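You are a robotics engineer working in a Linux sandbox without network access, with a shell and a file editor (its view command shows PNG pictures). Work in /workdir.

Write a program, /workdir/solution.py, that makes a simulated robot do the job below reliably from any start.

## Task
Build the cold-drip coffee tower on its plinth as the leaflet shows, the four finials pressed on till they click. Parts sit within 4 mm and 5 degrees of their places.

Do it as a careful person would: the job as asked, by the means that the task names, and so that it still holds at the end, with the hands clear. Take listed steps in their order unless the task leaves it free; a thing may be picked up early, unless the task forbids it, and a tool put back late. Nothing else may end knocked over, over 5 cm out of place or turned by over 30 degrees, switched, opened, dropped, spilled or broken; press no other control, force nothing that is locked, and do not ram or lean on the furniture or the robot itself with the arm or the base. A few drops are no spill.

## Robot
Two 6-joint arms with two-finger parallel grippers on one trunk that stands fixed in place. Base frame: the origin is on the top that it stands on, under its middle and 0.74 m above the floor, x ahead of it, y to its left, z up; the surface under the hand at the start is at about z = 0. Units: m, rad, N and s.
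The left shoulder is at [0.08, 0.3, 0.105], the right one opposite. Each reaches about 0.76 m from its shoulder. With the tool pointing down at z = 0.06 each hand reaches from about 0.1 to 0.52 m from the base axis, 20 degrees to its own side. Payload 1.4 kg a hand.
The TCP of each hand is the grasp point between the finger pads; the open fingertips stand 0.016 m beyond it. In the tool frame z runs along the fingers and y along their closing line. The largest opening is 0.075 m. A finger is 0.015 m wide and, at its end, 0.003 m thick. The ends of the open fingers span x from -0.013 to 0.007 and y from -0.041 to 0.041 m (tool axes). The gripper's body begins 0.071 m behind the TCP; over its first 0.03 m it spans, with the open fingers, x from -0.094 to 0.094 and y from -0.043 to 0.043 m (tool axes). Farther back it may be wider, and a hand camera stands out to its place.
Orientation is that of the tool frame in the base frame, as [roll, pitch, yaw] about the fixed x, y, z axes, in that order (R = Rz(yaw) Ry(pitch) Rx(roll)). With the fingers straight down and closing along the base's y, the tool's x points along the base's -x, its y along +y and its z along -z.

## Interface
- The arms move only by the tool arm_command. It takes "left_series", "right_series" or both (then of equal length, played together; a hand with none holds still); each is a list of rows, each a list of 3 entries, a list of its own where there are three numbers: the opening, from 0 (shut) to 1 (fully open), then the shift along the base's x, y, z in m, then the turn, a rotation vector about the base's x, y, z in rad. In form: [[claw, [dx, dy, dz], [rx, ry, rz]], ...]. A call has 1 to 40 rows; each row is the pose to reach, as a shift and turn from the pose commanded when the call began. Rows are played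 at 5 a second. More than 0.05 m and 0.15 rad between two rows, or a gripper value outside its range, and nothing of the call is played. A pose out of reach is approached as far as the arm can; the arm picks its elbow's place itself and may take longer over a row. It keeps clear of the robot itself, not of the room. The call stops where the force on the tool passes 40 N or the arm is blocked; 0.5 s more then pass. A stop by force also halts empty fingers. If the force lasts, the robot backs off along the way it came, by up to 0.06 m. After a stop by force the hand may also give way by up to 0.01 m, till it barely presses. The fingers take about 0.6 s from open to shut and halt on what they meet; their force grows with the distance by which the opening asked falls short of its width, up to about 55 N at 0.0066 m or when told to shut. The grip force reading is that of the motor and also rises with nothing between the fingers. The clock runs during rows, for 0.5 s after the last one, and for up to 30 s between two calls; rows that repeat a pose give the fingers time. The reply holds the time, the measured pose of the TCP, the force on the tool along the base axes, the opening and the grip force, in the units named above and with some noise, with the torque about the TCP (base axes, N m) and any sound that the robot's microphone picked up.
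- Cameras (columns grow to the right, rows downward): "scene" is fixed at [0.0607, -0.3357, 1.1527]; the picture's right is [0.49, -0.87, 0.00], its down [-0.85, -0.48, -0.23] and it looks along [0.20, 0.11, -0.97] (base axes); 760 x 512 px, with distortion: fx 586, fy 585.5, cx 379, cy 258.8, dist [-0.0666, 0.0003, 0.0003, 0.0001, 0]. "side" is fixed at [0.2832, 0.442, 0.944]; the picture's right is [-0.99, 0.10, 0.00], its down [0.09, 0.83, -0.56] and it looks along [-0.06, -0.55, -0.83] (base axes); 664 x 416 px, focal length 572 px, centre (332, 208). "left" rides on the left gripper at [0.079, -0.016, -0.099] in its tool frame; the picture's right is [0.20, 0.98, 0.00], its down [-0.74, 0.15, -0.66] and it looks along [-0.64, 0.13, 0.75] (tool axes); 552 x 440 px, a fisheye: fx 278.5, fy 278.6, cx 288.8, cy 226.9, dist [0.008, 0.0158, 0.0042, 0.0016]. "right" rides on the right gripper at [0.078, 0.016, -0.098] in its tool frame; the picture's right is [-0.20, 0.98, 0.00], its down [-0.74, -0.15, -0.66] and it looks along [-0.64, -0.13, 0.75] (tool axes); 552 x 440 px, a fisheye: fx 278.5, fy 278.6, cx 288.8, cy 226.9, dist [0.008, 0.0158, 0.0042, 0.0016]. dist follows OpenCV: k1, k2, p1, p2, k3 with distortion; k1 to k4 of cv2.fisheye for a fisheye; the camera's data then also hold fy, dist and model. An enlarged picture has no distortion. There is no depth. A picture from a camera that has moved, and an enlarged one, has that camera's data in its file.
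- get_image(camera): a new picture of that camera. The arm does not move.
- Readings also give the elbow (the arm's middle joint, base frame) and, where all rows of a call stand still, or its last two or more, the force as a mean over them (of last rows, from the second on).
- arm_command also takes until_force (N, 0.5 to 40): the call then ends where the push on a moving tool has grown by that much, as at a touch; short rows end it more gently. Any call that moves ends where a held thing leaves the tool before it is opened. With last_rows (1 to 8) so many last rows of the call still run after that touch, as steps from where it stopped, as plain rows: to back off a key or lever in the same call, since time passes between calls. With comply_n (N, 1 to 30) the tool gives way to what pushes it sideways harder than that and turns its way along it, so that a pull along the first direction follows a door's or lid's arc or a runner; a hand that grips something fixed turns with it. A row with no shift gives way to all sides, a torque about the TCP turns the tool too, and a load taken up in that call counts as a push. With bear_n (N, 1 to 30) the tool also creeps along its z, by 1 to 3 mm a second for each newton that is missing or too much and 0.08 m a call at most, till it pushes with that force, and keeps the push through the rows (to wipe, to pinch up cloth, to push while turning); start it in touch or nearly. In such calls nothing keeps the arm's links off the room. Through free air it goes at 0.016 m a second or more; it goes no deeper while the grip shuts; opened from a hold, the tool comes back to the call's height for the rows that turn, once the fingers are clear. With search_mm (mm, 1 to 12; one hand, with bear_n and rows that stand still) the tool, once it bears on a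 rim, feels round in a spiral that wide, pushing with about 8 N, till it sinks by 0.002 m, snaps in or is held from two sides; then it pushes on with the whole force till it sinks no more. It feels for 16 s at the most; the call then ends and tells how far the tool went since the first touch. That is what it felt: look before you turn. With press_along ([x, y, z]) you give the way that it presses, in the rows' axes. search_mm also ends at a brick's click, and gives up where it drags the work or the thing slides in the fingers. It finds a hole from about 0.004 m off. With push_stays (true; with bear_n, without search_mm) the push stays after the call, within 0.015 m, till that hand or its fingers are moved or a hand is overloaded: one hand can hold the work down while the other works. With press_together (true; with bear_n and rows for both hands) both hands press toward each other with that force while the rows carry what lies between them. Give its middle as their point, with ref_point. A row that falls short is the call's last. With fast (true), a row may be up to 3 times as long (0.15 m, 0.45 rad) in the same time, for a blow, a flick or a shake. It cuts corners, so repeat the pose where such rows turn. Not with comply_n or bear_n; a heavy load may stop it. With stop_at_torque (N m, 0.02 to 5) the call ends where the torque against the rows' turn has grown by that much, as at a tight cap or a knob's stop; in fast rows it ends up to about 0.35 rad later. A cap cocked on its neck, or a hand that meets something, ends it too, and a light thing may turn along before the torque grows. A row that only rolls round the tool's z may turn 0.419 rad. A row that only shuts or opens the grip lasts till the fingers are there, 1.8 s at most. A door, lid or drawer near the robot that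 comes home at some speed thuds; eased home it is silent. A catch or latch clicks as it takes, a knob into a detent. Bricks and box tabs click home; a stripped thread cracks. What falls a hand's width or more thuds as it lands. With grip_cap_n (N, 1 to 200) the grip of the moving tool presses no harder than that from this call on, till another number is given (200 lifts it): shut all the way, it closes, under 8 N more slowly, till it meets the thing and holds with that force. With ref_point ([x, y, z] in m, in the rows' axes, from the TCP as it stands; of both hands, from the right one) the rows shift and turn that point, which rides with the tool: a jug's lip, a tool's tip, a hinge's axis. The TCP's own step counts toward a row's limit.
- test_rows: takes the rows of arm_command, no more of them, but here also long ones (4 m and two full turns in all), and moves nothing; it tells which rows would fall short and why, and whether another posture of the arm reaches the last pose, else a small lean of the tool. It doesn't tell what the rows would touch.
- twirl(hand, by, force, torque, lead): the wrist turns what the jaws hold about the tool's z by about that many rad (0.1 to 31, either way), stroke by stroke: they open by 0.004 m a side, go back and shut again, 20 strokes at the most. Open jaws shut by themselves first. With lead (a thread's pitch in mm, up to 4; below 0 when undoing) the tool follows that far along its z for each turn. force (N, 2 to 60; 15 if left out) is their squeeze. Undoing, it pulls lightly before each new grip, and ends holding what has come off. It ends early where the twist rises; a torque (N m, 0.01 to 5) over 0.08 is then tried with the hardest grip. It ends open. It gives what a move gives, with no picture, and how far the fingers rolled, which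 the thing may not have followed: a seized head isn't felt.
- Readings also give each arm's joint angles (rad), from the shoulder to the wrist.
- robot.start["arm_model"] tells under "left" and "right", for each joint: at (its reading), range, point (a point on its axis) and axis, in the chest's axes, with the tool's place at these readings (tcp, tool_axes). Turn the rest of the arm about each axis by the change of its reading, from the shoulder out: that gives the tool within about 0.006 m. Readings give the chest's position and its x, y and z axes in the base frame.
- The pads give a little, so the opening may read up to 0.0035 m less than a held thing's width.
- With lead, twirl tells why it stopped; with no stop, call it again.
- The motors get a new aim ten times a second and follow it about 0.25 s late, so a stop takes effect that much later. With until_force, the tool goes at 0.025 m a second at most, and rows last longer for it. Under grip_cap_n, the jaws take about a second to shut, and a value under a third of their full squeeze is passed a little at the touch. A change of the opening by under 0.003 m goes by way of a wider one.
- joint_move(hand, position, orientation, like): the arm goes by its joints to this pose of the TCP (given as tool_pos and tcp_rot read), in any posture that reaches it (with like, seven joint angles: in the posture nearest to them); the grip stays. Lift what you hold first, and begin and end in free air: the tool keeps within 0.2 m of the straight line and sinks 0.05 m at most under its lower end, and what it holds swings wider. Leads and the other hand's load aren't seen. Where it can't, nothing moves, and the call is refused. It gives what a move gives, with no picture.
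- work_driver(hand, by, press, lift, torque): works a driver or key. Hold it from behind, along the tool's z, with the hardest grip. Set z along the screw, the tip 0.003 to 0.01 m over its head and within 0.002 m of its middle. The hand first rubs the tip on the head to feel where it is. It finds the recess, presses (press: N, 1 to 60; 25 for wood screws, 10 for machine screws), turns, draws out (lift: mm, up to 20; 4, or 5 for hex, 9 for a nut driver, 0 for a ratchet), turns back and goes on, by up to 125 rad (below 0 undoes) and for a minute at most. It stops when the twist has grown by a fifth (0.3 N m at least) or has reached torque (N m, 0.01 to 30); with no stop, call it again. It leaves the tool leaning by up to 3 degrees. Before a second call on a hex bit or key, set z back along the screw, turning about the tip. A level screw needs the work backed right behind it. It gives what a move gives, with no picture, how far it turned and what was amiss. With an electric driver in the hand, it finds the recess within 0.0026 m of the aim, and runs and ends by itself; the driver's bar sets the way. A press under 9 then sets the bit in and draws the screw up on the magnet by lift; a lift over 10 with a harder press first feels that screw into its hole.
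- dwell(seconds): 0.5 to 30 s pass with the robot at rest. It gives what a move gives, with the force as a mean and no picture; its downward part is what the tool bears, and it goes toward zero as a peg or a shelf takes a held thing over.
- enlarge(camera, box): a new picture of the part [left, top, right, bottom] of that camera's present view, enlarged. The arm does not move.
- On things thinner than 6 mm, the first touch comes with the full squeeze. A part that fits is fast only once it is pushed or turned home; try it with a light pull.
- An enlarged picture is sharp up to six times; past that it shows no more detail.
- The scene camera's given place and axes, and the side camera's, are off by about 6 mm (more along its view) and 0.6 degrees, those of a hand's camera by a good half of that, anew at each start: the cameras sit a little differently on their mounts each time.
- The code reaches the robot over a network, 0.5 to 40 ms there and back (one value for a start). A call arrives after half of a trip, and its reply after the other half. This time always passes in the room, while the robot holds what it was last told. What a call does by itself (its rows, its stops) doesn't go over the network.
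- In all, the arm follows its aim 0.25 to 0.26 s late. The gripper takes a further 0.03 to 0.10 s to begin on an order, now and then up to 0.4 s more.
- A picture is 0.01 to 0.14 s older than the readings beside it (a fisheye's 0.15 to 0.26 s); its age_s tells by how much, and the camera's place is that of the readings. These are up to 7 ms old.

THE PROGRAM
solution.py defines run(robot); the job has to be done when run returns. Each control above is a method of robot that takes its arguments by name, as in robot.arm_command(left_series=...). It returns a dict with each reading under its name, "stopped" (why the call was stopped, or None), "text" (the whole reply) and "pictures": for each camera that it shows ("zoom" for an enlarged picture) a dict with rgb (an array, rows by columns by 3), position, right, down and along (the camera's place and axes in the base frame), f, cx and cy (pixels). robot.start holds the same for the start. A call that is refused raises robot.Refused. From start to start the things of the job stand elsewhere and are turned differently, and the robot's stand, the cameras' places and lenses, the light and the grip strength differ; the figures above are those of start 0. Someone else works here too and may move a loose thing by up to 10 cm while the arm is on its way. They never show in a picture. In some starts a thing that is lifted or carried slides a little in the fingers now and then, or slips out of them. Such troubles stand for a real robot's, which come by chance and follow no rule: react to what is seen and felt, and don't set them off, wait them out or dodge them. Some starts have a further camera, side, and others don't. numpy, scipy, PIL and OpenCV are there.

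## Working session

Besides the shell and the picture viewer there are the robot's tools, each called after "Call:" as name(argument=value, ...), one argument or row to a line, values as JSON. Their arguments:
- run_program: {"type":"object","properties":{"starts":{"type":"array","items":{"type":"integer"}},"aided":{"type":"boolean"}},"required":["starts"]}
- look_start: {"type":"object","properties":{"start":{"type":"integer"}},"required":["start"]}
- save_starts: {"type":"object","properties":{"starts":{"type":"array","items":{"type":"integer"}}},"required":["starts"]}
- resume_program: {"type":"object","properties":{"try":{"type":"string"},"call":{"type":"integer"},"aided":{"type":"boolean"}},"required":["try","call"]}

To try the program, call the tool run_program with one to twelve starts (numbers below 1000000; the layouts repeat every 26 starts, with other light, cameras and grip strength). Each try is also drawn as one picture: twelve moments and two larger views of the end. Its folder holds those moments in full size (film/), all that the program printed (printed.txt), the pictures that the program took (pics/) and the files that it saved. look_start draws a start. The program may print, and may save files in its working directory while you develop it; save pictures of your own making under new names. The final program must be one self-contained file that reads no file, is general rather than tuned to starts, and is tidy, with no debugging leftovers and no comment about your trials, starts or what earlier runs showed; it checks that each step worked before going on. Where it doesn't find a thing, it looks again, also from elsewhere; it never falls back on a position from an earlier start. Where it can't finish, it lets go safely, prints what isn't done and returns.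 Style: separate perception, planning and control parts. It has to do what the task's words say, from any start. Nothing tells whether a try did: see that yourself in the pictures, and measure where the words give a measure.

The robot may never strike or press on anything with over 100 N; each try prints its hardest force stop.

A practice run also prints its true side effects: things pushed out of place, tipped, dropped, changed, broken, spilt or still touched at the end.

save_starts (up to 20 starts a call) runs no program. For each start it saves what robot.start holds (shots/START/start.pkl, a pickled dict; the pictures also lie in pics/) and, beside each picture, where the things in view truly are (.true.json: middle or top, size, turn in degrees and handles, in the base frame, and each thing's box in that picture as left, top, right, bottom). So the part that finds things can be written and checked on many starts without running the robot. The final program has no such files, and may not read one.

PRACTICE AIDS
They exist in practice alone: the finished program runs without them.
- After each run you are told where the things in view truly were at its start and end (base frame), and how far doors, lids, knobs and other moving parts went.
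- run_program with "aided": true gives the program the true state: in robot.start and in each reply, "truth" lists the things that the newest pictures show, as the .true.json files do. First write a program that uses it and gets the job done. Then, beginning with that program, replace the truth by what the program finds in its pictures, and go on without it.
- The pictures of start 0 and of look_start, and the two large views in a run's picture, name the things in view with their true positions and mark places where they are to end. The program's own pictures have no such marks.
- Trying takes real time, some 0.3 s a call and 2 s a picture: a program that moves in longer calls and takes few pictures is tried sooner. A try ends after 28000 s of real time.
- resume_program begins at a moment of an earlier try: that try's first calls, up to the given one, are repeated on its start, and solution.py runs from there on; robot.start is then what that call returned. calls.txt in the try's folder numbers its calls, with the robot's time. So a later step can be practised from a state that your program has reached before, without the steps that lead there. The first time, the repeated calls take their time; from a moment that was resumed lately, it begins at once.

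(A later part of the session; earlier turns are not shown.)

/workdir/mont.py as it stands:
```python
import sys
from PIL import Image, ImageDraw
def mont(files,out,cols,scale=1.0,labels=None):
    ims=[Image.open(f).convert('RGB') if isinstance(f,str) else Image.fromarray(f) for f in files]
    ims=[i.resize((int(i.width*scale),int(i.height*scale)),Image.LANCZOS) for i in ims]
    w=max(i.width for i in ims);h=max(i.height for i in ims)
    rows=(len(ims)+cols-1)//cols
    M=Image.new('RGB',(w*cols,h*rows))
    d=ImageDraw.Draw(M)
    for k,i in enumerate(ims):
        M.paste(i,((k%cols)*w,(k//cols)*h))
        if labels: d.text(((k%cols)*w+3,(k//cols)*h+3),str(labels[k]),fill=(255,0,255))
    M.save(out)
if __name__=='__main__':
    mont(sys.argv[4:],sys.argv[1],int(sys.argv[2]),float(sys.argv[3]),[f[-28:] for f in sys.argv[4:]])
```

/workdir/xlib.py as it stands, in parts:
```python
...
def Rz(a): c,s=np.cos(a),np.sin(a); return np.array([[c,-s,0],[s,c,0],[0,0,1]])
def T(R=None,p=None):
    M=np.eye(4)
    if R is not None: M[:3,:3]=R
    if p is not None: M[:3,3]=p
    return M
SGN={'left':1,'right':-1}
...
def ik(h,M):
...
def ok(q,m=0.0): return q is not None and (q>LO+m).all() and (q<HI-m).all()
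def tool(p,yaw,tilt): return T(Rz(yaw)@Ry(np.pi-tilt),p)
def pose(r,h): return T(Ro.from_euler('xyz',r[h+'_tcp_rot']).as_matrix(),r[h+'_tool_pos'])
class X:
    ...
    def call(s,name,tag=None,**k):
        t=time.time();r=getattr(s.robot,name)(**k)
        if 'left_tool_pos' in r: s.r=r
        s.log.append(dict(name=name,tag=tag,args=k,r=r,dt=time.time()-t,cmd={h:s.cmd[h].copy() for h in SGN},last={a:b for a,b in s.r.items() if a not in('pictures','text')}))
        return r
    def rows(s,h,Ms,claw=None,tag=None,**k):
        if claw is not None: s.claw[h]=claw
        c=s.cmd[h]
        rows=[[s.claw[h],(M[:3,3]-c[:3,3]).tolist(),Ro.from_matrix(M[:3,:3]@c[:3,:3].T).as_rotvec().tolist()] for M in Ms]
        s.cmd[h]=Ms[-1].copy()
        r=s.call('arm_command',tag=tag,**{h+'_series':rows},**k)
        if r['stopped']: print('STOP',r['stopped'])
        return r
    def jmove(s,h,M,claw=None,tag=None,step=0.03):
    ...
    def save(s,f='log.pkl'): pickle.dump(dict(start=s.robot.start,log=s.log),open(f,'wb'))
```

View /workdir/v/a.png

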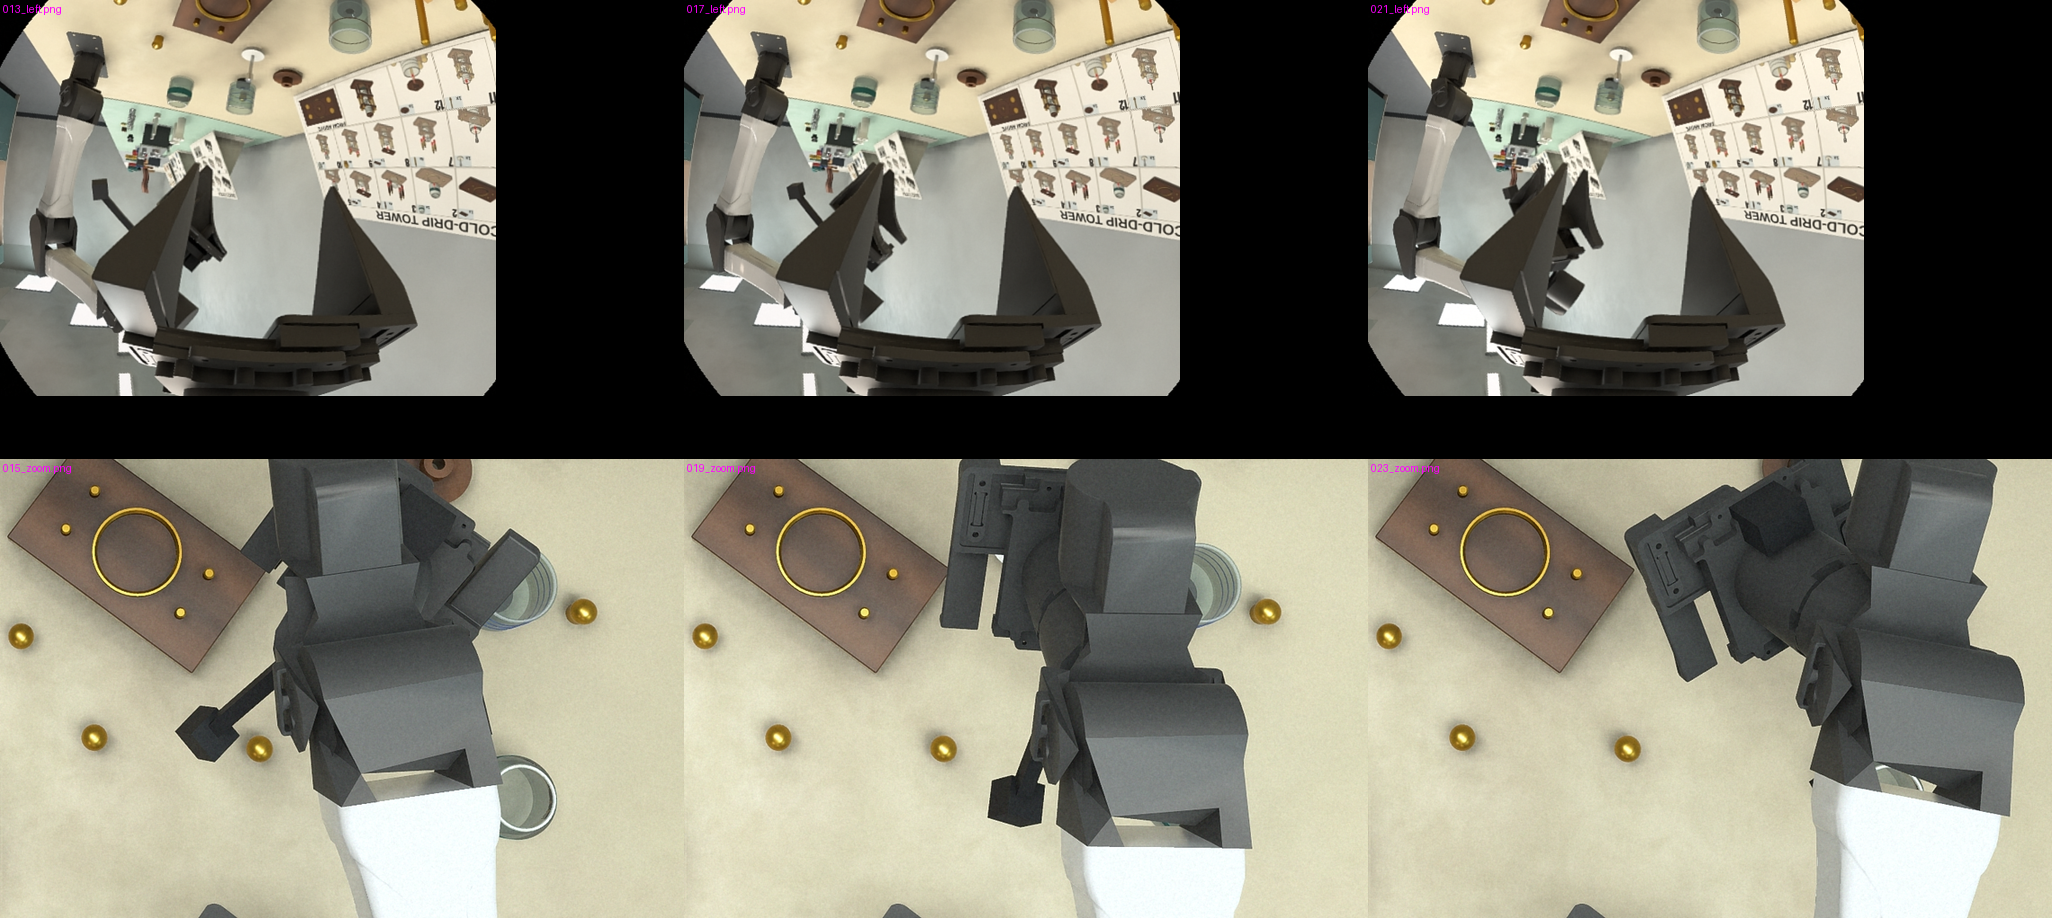

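```bash
cd /workdir; cat >> xlib.py <<'E'
def campose(p): 
    R=np.array([p['right'],p['down'],p['along']],float).T;u,_,v=np.linalg.svd(R);return T(u@v,p['position'])
def proj(p,P,C=None):
    C=campose(p) if C is None else C
    Q=(np.atleast_2d(P)-C[:3,3])@C[:3,:3];f=p['f'];fy=p.get('fy',f);m=p.get('model')
    if m=='fisheye':
        r=np.hypot(Q[:,0],Q[:,1]);th=np.arctan2(r,Q[:,2]);k=p['dist'];t2=th*th
        s=th*(1+t2*(k[0]+t2*(k[1]+t2*(k[2]+t2*k[3]))))/np.maximum(r,1e-12);x=Q[:,0]*s;y=Q[:,1]*s
    else:
        x=Q[:,0]/Q[:,2];y=Q[:,1]/Q[:,2]
        if m=='radial':
            k=p['dist'];r2=x*x+y*y;s=1+r2*(k[0]+r2*(k[1]+r2*k[4]))
            x,y=x*s+2*k[2]*x*y+k[3]*(r2+2*x*x),y*s+k[2]*(r2+2*y*y)+2*k[3]*x*y
    return np.c_[f*x+p['cx'],fy*y+p['cy']]
def zoomat(x,cam,P,rad,tag=None):
    p=x.robot.start['pictures'][cam]
    C=campose(p)
    if cam in SGN: C=pose(x.r,cam)@np.linalg.inv(pose(x.robot.start,cam))@C
    u=proj(p,P,C)[0];d=np.linalg.norm(np.array(P)-C[:3,3]);h=p['f']*rad/d;H,W=p['rgb'].shape[:2];w=h*W/H
    box=[max(0,u[0]-w),max(0,u[1]-h),min(W,u[0]+w),min(H,u[1]+h)]
    try: return x.call('enlarge',tag=tag,camera=cam,box=[int(b) for b in box])
    except x.robot.Refused as e: print('refused',e,box)
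E
cat > e2.py <<'E'
def run(robot):
    x=X(robot);tr=robot.start['truth']
    for c in SGN: x.jmove(c,tool([0.30,0.3*SGN[c],0.25],0,0.7))
    x.jmove('left',tool([0.2,0.5,0.25],0.9,0.7))
    M=tool([0.40,-0.1,0.42],0.55,np.pi/2)
    for roll in (0,-np.pi/2,np.pi/2):
        x.jmove('right',M@T(Rz(roll)),claw=1.0)
        for claw in (1.0,0.23):
            x.rows('right',[x.cmd['right']]*4,claw=claw)
            zoomat(x,'scene',(pose(x.r,'right')@[-0.02,0,-0.09,1])[:3],0.13,tag=f'hand{roll:.1f}_{claw}')
    for claw in (0.0,0.23,0.6,1.0):
        x.rows('right',[x.cmd['right']]*5,claw=claw)
        x.call('enlarge',camera='right',box=[170,110,410,300],tag=f'fing{claw}')
    x.jmove('right',tool([0.30,-0.3,0.25],0,0.7))
    for t in tr:
        c=np.array(t['centre']);n=t['name']
        if n in('wooden leg','brass post') and c[1]>0.22: continue
        zoomat(x,'scene',c,0.065,tag='top '+n);zoomat(x,'side',c,0.06,tag='side '+n)
    zoomat(x,'scene',[0.26,0,0.01],0.09,tag='top plinth');zoomat(x,'side',[0.26,0,0.01],0.07,tag='side plinth')
    done=set()
    for t in tr[::-1]+[dict(name='plinth',centre=[0.26,0,0.015]),dict(name='finial',centre=[0.15,0.02,0.01])]:
        c=np.array(t['centre']);n=t['name']
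        if n in done: continue
        done.add(n)
        h='left' if c[1]>0.05 else 'right'
        b=np.array([0.06,0.3*SGN[h]]);d=c[:2]-b;yaw=np.arctan2(d[1],d[0]);d/=np.linalg.norm(d)
        z=0.16 if h=='left' else 0.125
        for back,tilt in ((0.0,0.45),(-0.05,0.05)):
            M=tool([*(c[:2]-back*d),z+(0.0 if tilt>0.1 else 0.0)],yaw,tilt)
            if not ok(ik(h,M)): print('no',n,back);continue
            x.jmove(h,M)
            zoomat(x,h,c,0.09 if n in('tower shelf','plinth') else 0.06,tag=f'near {n} {tilt}')
        x.jmove(h,tool([*(b+0.25*d),0.22],yaw,0.7))
    x.save()
E
cat xlib.py e2.py > solution.py
```

```text
(no output)
```

Call:
run_program(
  starts=[8],
  aided=true,
)

```text
start 8: the program ran to its end; ended at 92 s after 92 calls; force stops 0; side effects: none; picture: runs/004_start8/film.png
truly, at the start (base frame, m): wooden leg middle [0.324, 0.356, 0.062], turned -78.0 degrees; brass post middle [0.377, 0.367, 0.058], turned -78.0 degrees; wooden leg middle [0.335, 0.305, 0.062], turned -78.0 degrees; brass post middle [0.388, 0.316, 0.058], turned -78.0 degrees; wooden leg middle [0.345, 0.254, 0.062], turned -78.0 degrees; brass post middle [0.398, 0.265, 0.058], turned -78.0 degrees; wooden leg middle [0.356, 0.203, 0.062], turned -78.0 degrees; brass post middle [0.409, 0.214, 0.058], turned -78.0 degrees; tower shelf middle [0.206, 0.157, 0.005], turned 30.0 degrees; tower shelf middle [0.187, 0.34, 0.005], turned -54.0 degrees; carafe middle [0.277, -0.324, 0.031], turned 50.0 degrees; narrow coffee cylinder middle [0.39, 0.07, 0.033], turned -130.0 degrees; wide water flask middle [0.397, -0.238, 0.036], turned 91.0 degrees; drip filter middle [0.36, -0.123, 0.03], turned 21.0 degrees; valve needle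 middle [0.393, 0.158, 0.057], turned -78.0 degrees; flask lid middle [0.452, -0.151, 0.012], turned -131.0 degrees
truly, at the end (base frame, m): wooden leg middle [0.324, 0.356, 0.062], turned -78.0 degrees; brass post middle [0.377, 0.367, 0.058], turned -78.0 degrees; wooden leg middle [0.335, 0.305, 0.062], turned -78.0 degrees; brass post middle [0.388, 0.316, 0.058], turned -78.0 degrees; wooden leg middle [0.345, 0.254, 0.062], turned -78.0 degrees; brass post middle [0.398, 0.265, 0.058], turned -78.0 degrees; wooden leg middle [0.356, 0.203, 0.062], turned -78.0 degrees; brass post middle [0.409, 0.214, 0.058], turned -78.0 degrees; tower shelf middle [0.206, 0.157, 0.005], turned 30.0 degrees; tower shelf middle [0.187, 0.34, 0.005], turned -54.0 degrees; carafe middle [0.277, -0.324, 0.031], turned 50.0 degrees; narrow coffee cylinder middle [0.39, 0.07, 0.033], turned -130.0 degrees; wide water flask middle [0.397, -0.238, 0.036], turned 91.0 degrees; drip filter middle [0.282, -0.182, 0.03], turned 20.0 degrees; valve needle middle [0.393, 0.158, 0.057], turned -78.0 degrees; flask lid middle [0.452, -0.151, 0.012], turned -131.0 degrees
no flask lid -0.05
no valve needle -0.05
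no narrow coffee cylinder -0.05
no brass post -0.05
no wooden leg -0.05
no plinth -0.05
```

```bash
cd /workdir; cat > ana.py <<'E'
import pickle,glob,sys,cv2
from xlib import *
from mont import mont
def load(n):
    return pickle.load(open(glob.glob(f'/workdir/runs/{n:03d}_*/log.pkl')[0],'rb'))
def pics(L,pre=''):
    return [(l['tag'],list(l['r']['pictures'].values())[0],l) for l in L['log'] if l['tag'] and l['tag'].startswith(pre) and l['r'].get('pictures')]
E
python3 - <<'E'
from ana import *
L=load(4)
ims=[]
for t,p,l in pics(L,'hand'):
    im=p['rgb'].copy();M=pose(l['last'],'right')
    for a in np.arange(-0.1,0.101,0.05):
      for z in np.arange(-0.2,0.021,0.05):
        P=[0,a,z,1] if 'hand0' in t else [a,0,z,1]
        u=proj(p,(M@P)[:3])[0];cv2.circle(im,(int(u[0]),int(u[1])),3,(255,0,0) if a or abs(z)>1e-6 else (0,255,0),-1)
    ims.append(im)
mont(ims[:4],'v/a.png',2,1)
mont([p['rgb'] for t,p,l in pics(L,'fing')],'v/b.png',4,0.8)
print([(t,l['last']['right_grip_width']) for t,p,l in pics(L,'fing')])
E
```

```text
[('fing0.0', 0.0), ('fing0.23', 0.017), ('fing0.6', 0.0451), ('fing1.0', 0.075)]
```

View /workdir/v/a.png

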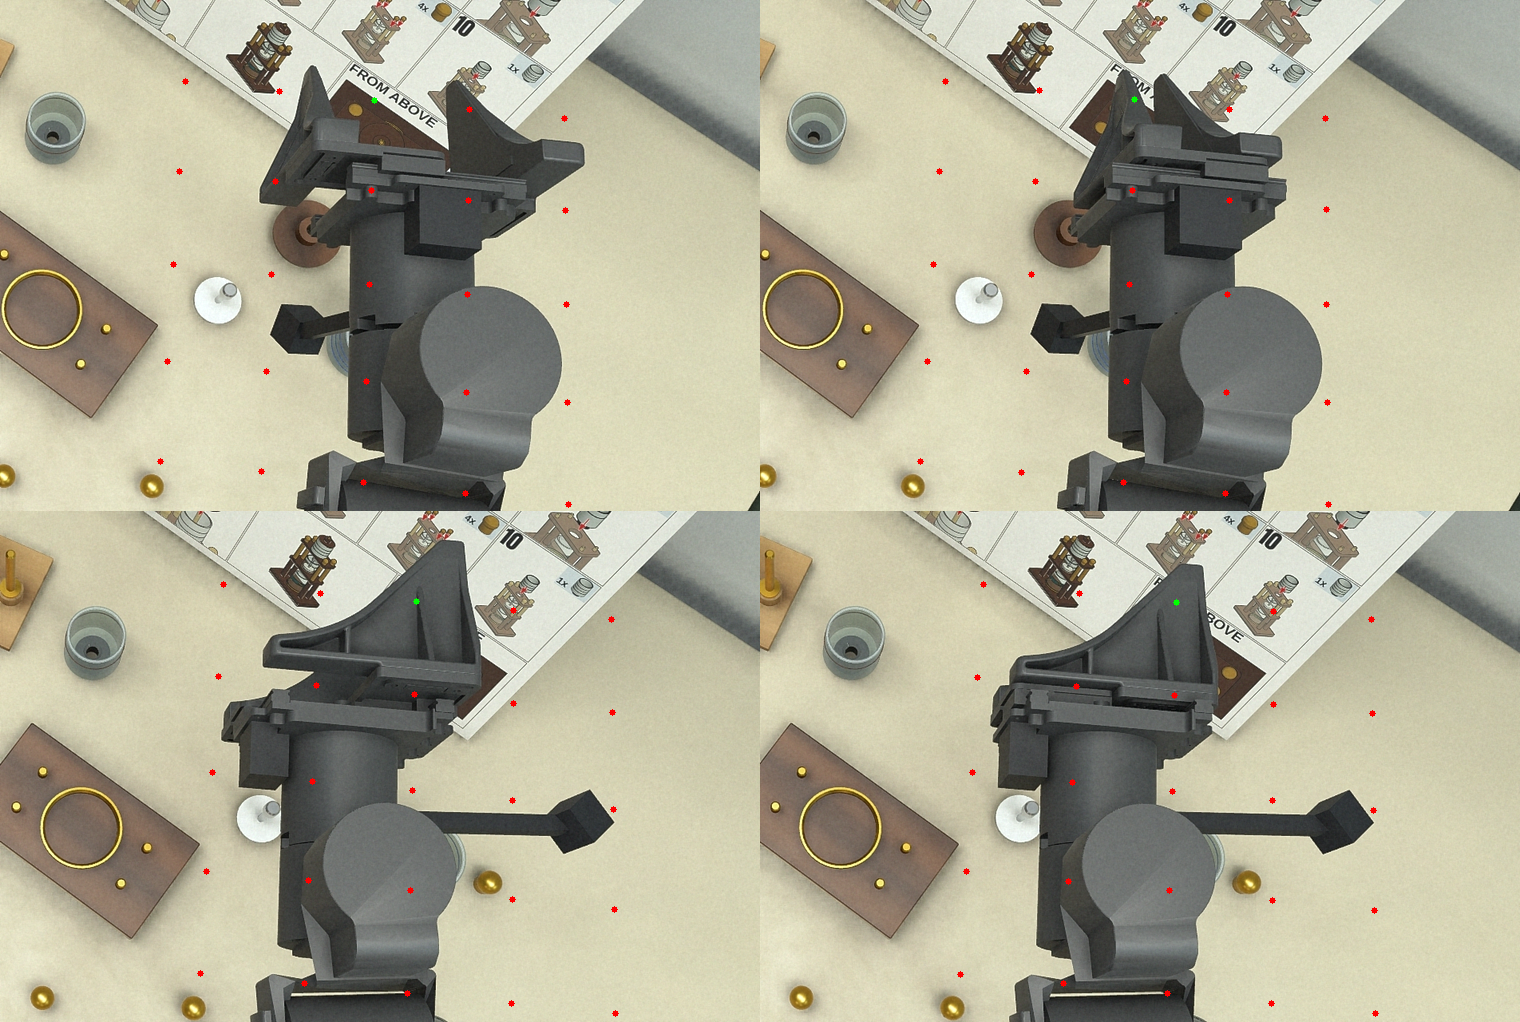

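View /workdir/v/b.png

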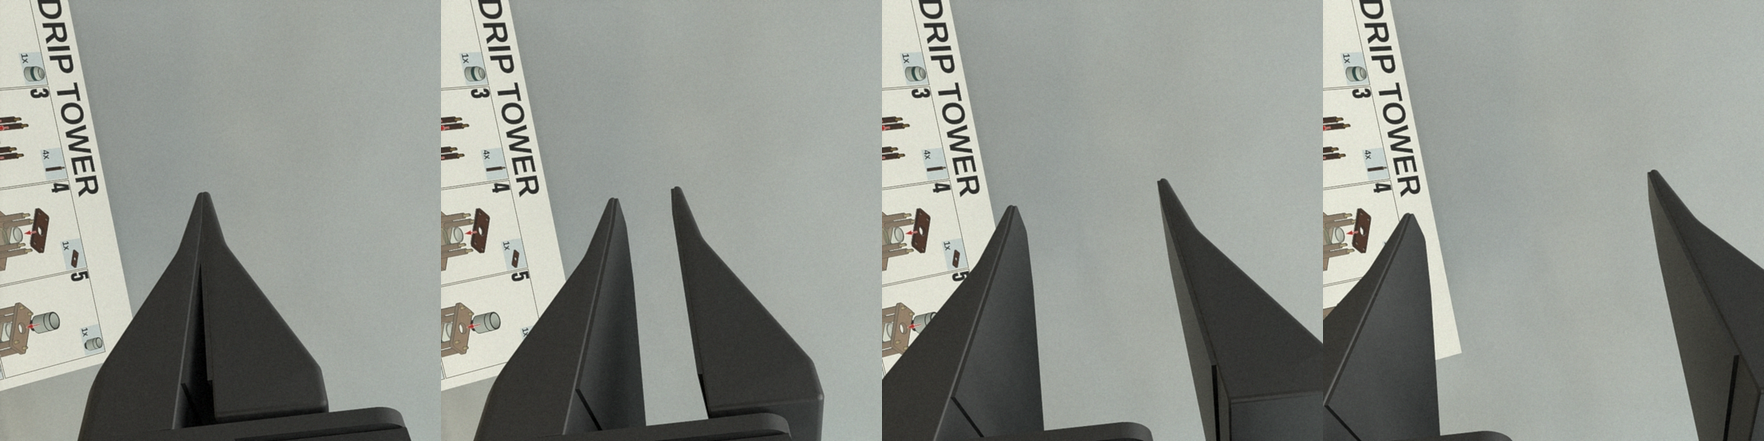

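```bash
cd /workdir
python3 - <<'E'
from ana import *
L=load(4)
P=pics(L,'near');print([(i,t,round(p['f'])) for i,(t,p,l) in enumerate(P)])
mont([p['rgb'][::-1,::-1] for t,p,l in P],'v/a.png',4,0.9,[f'{i} {t}' for i,(t,p,l) in enumerate(P)])
P=pics(L,'side')
mont([p['rgb'][:,120:-120] for t,p,l in P],'v/b.png',4,1,[f'{i} {t}' for i,(t,p,l) in enumerate(P)])
E
```

```text
[(0, 'near flask lid 0.45', 564), (1, 'near valve needle 0.45', 548), (2, 'near drip filter 0.45', 531), (3, 'near drip filter 0.05', 527), (4, 'near wide water flask 0.45', 520), (5, 'near wide water flask 0.05', 508), (6, 'near narrow coffee cylinder 0.45', 590), (7, 'near carafe 0.45', 516), (8, 'near carafe 0.05', 515), (9, 'near tower shelf 0.45', 415), (10, 'near tower shelf 0.05', 440), (11, 'near brass post 0.45', 543), (12, 'near wooden leg 0.45', 533), (13, 'near plinth 0.45', 344), (14, 'near finial 0.45', 564), (15, 'near finial 0.05', 588)]
```

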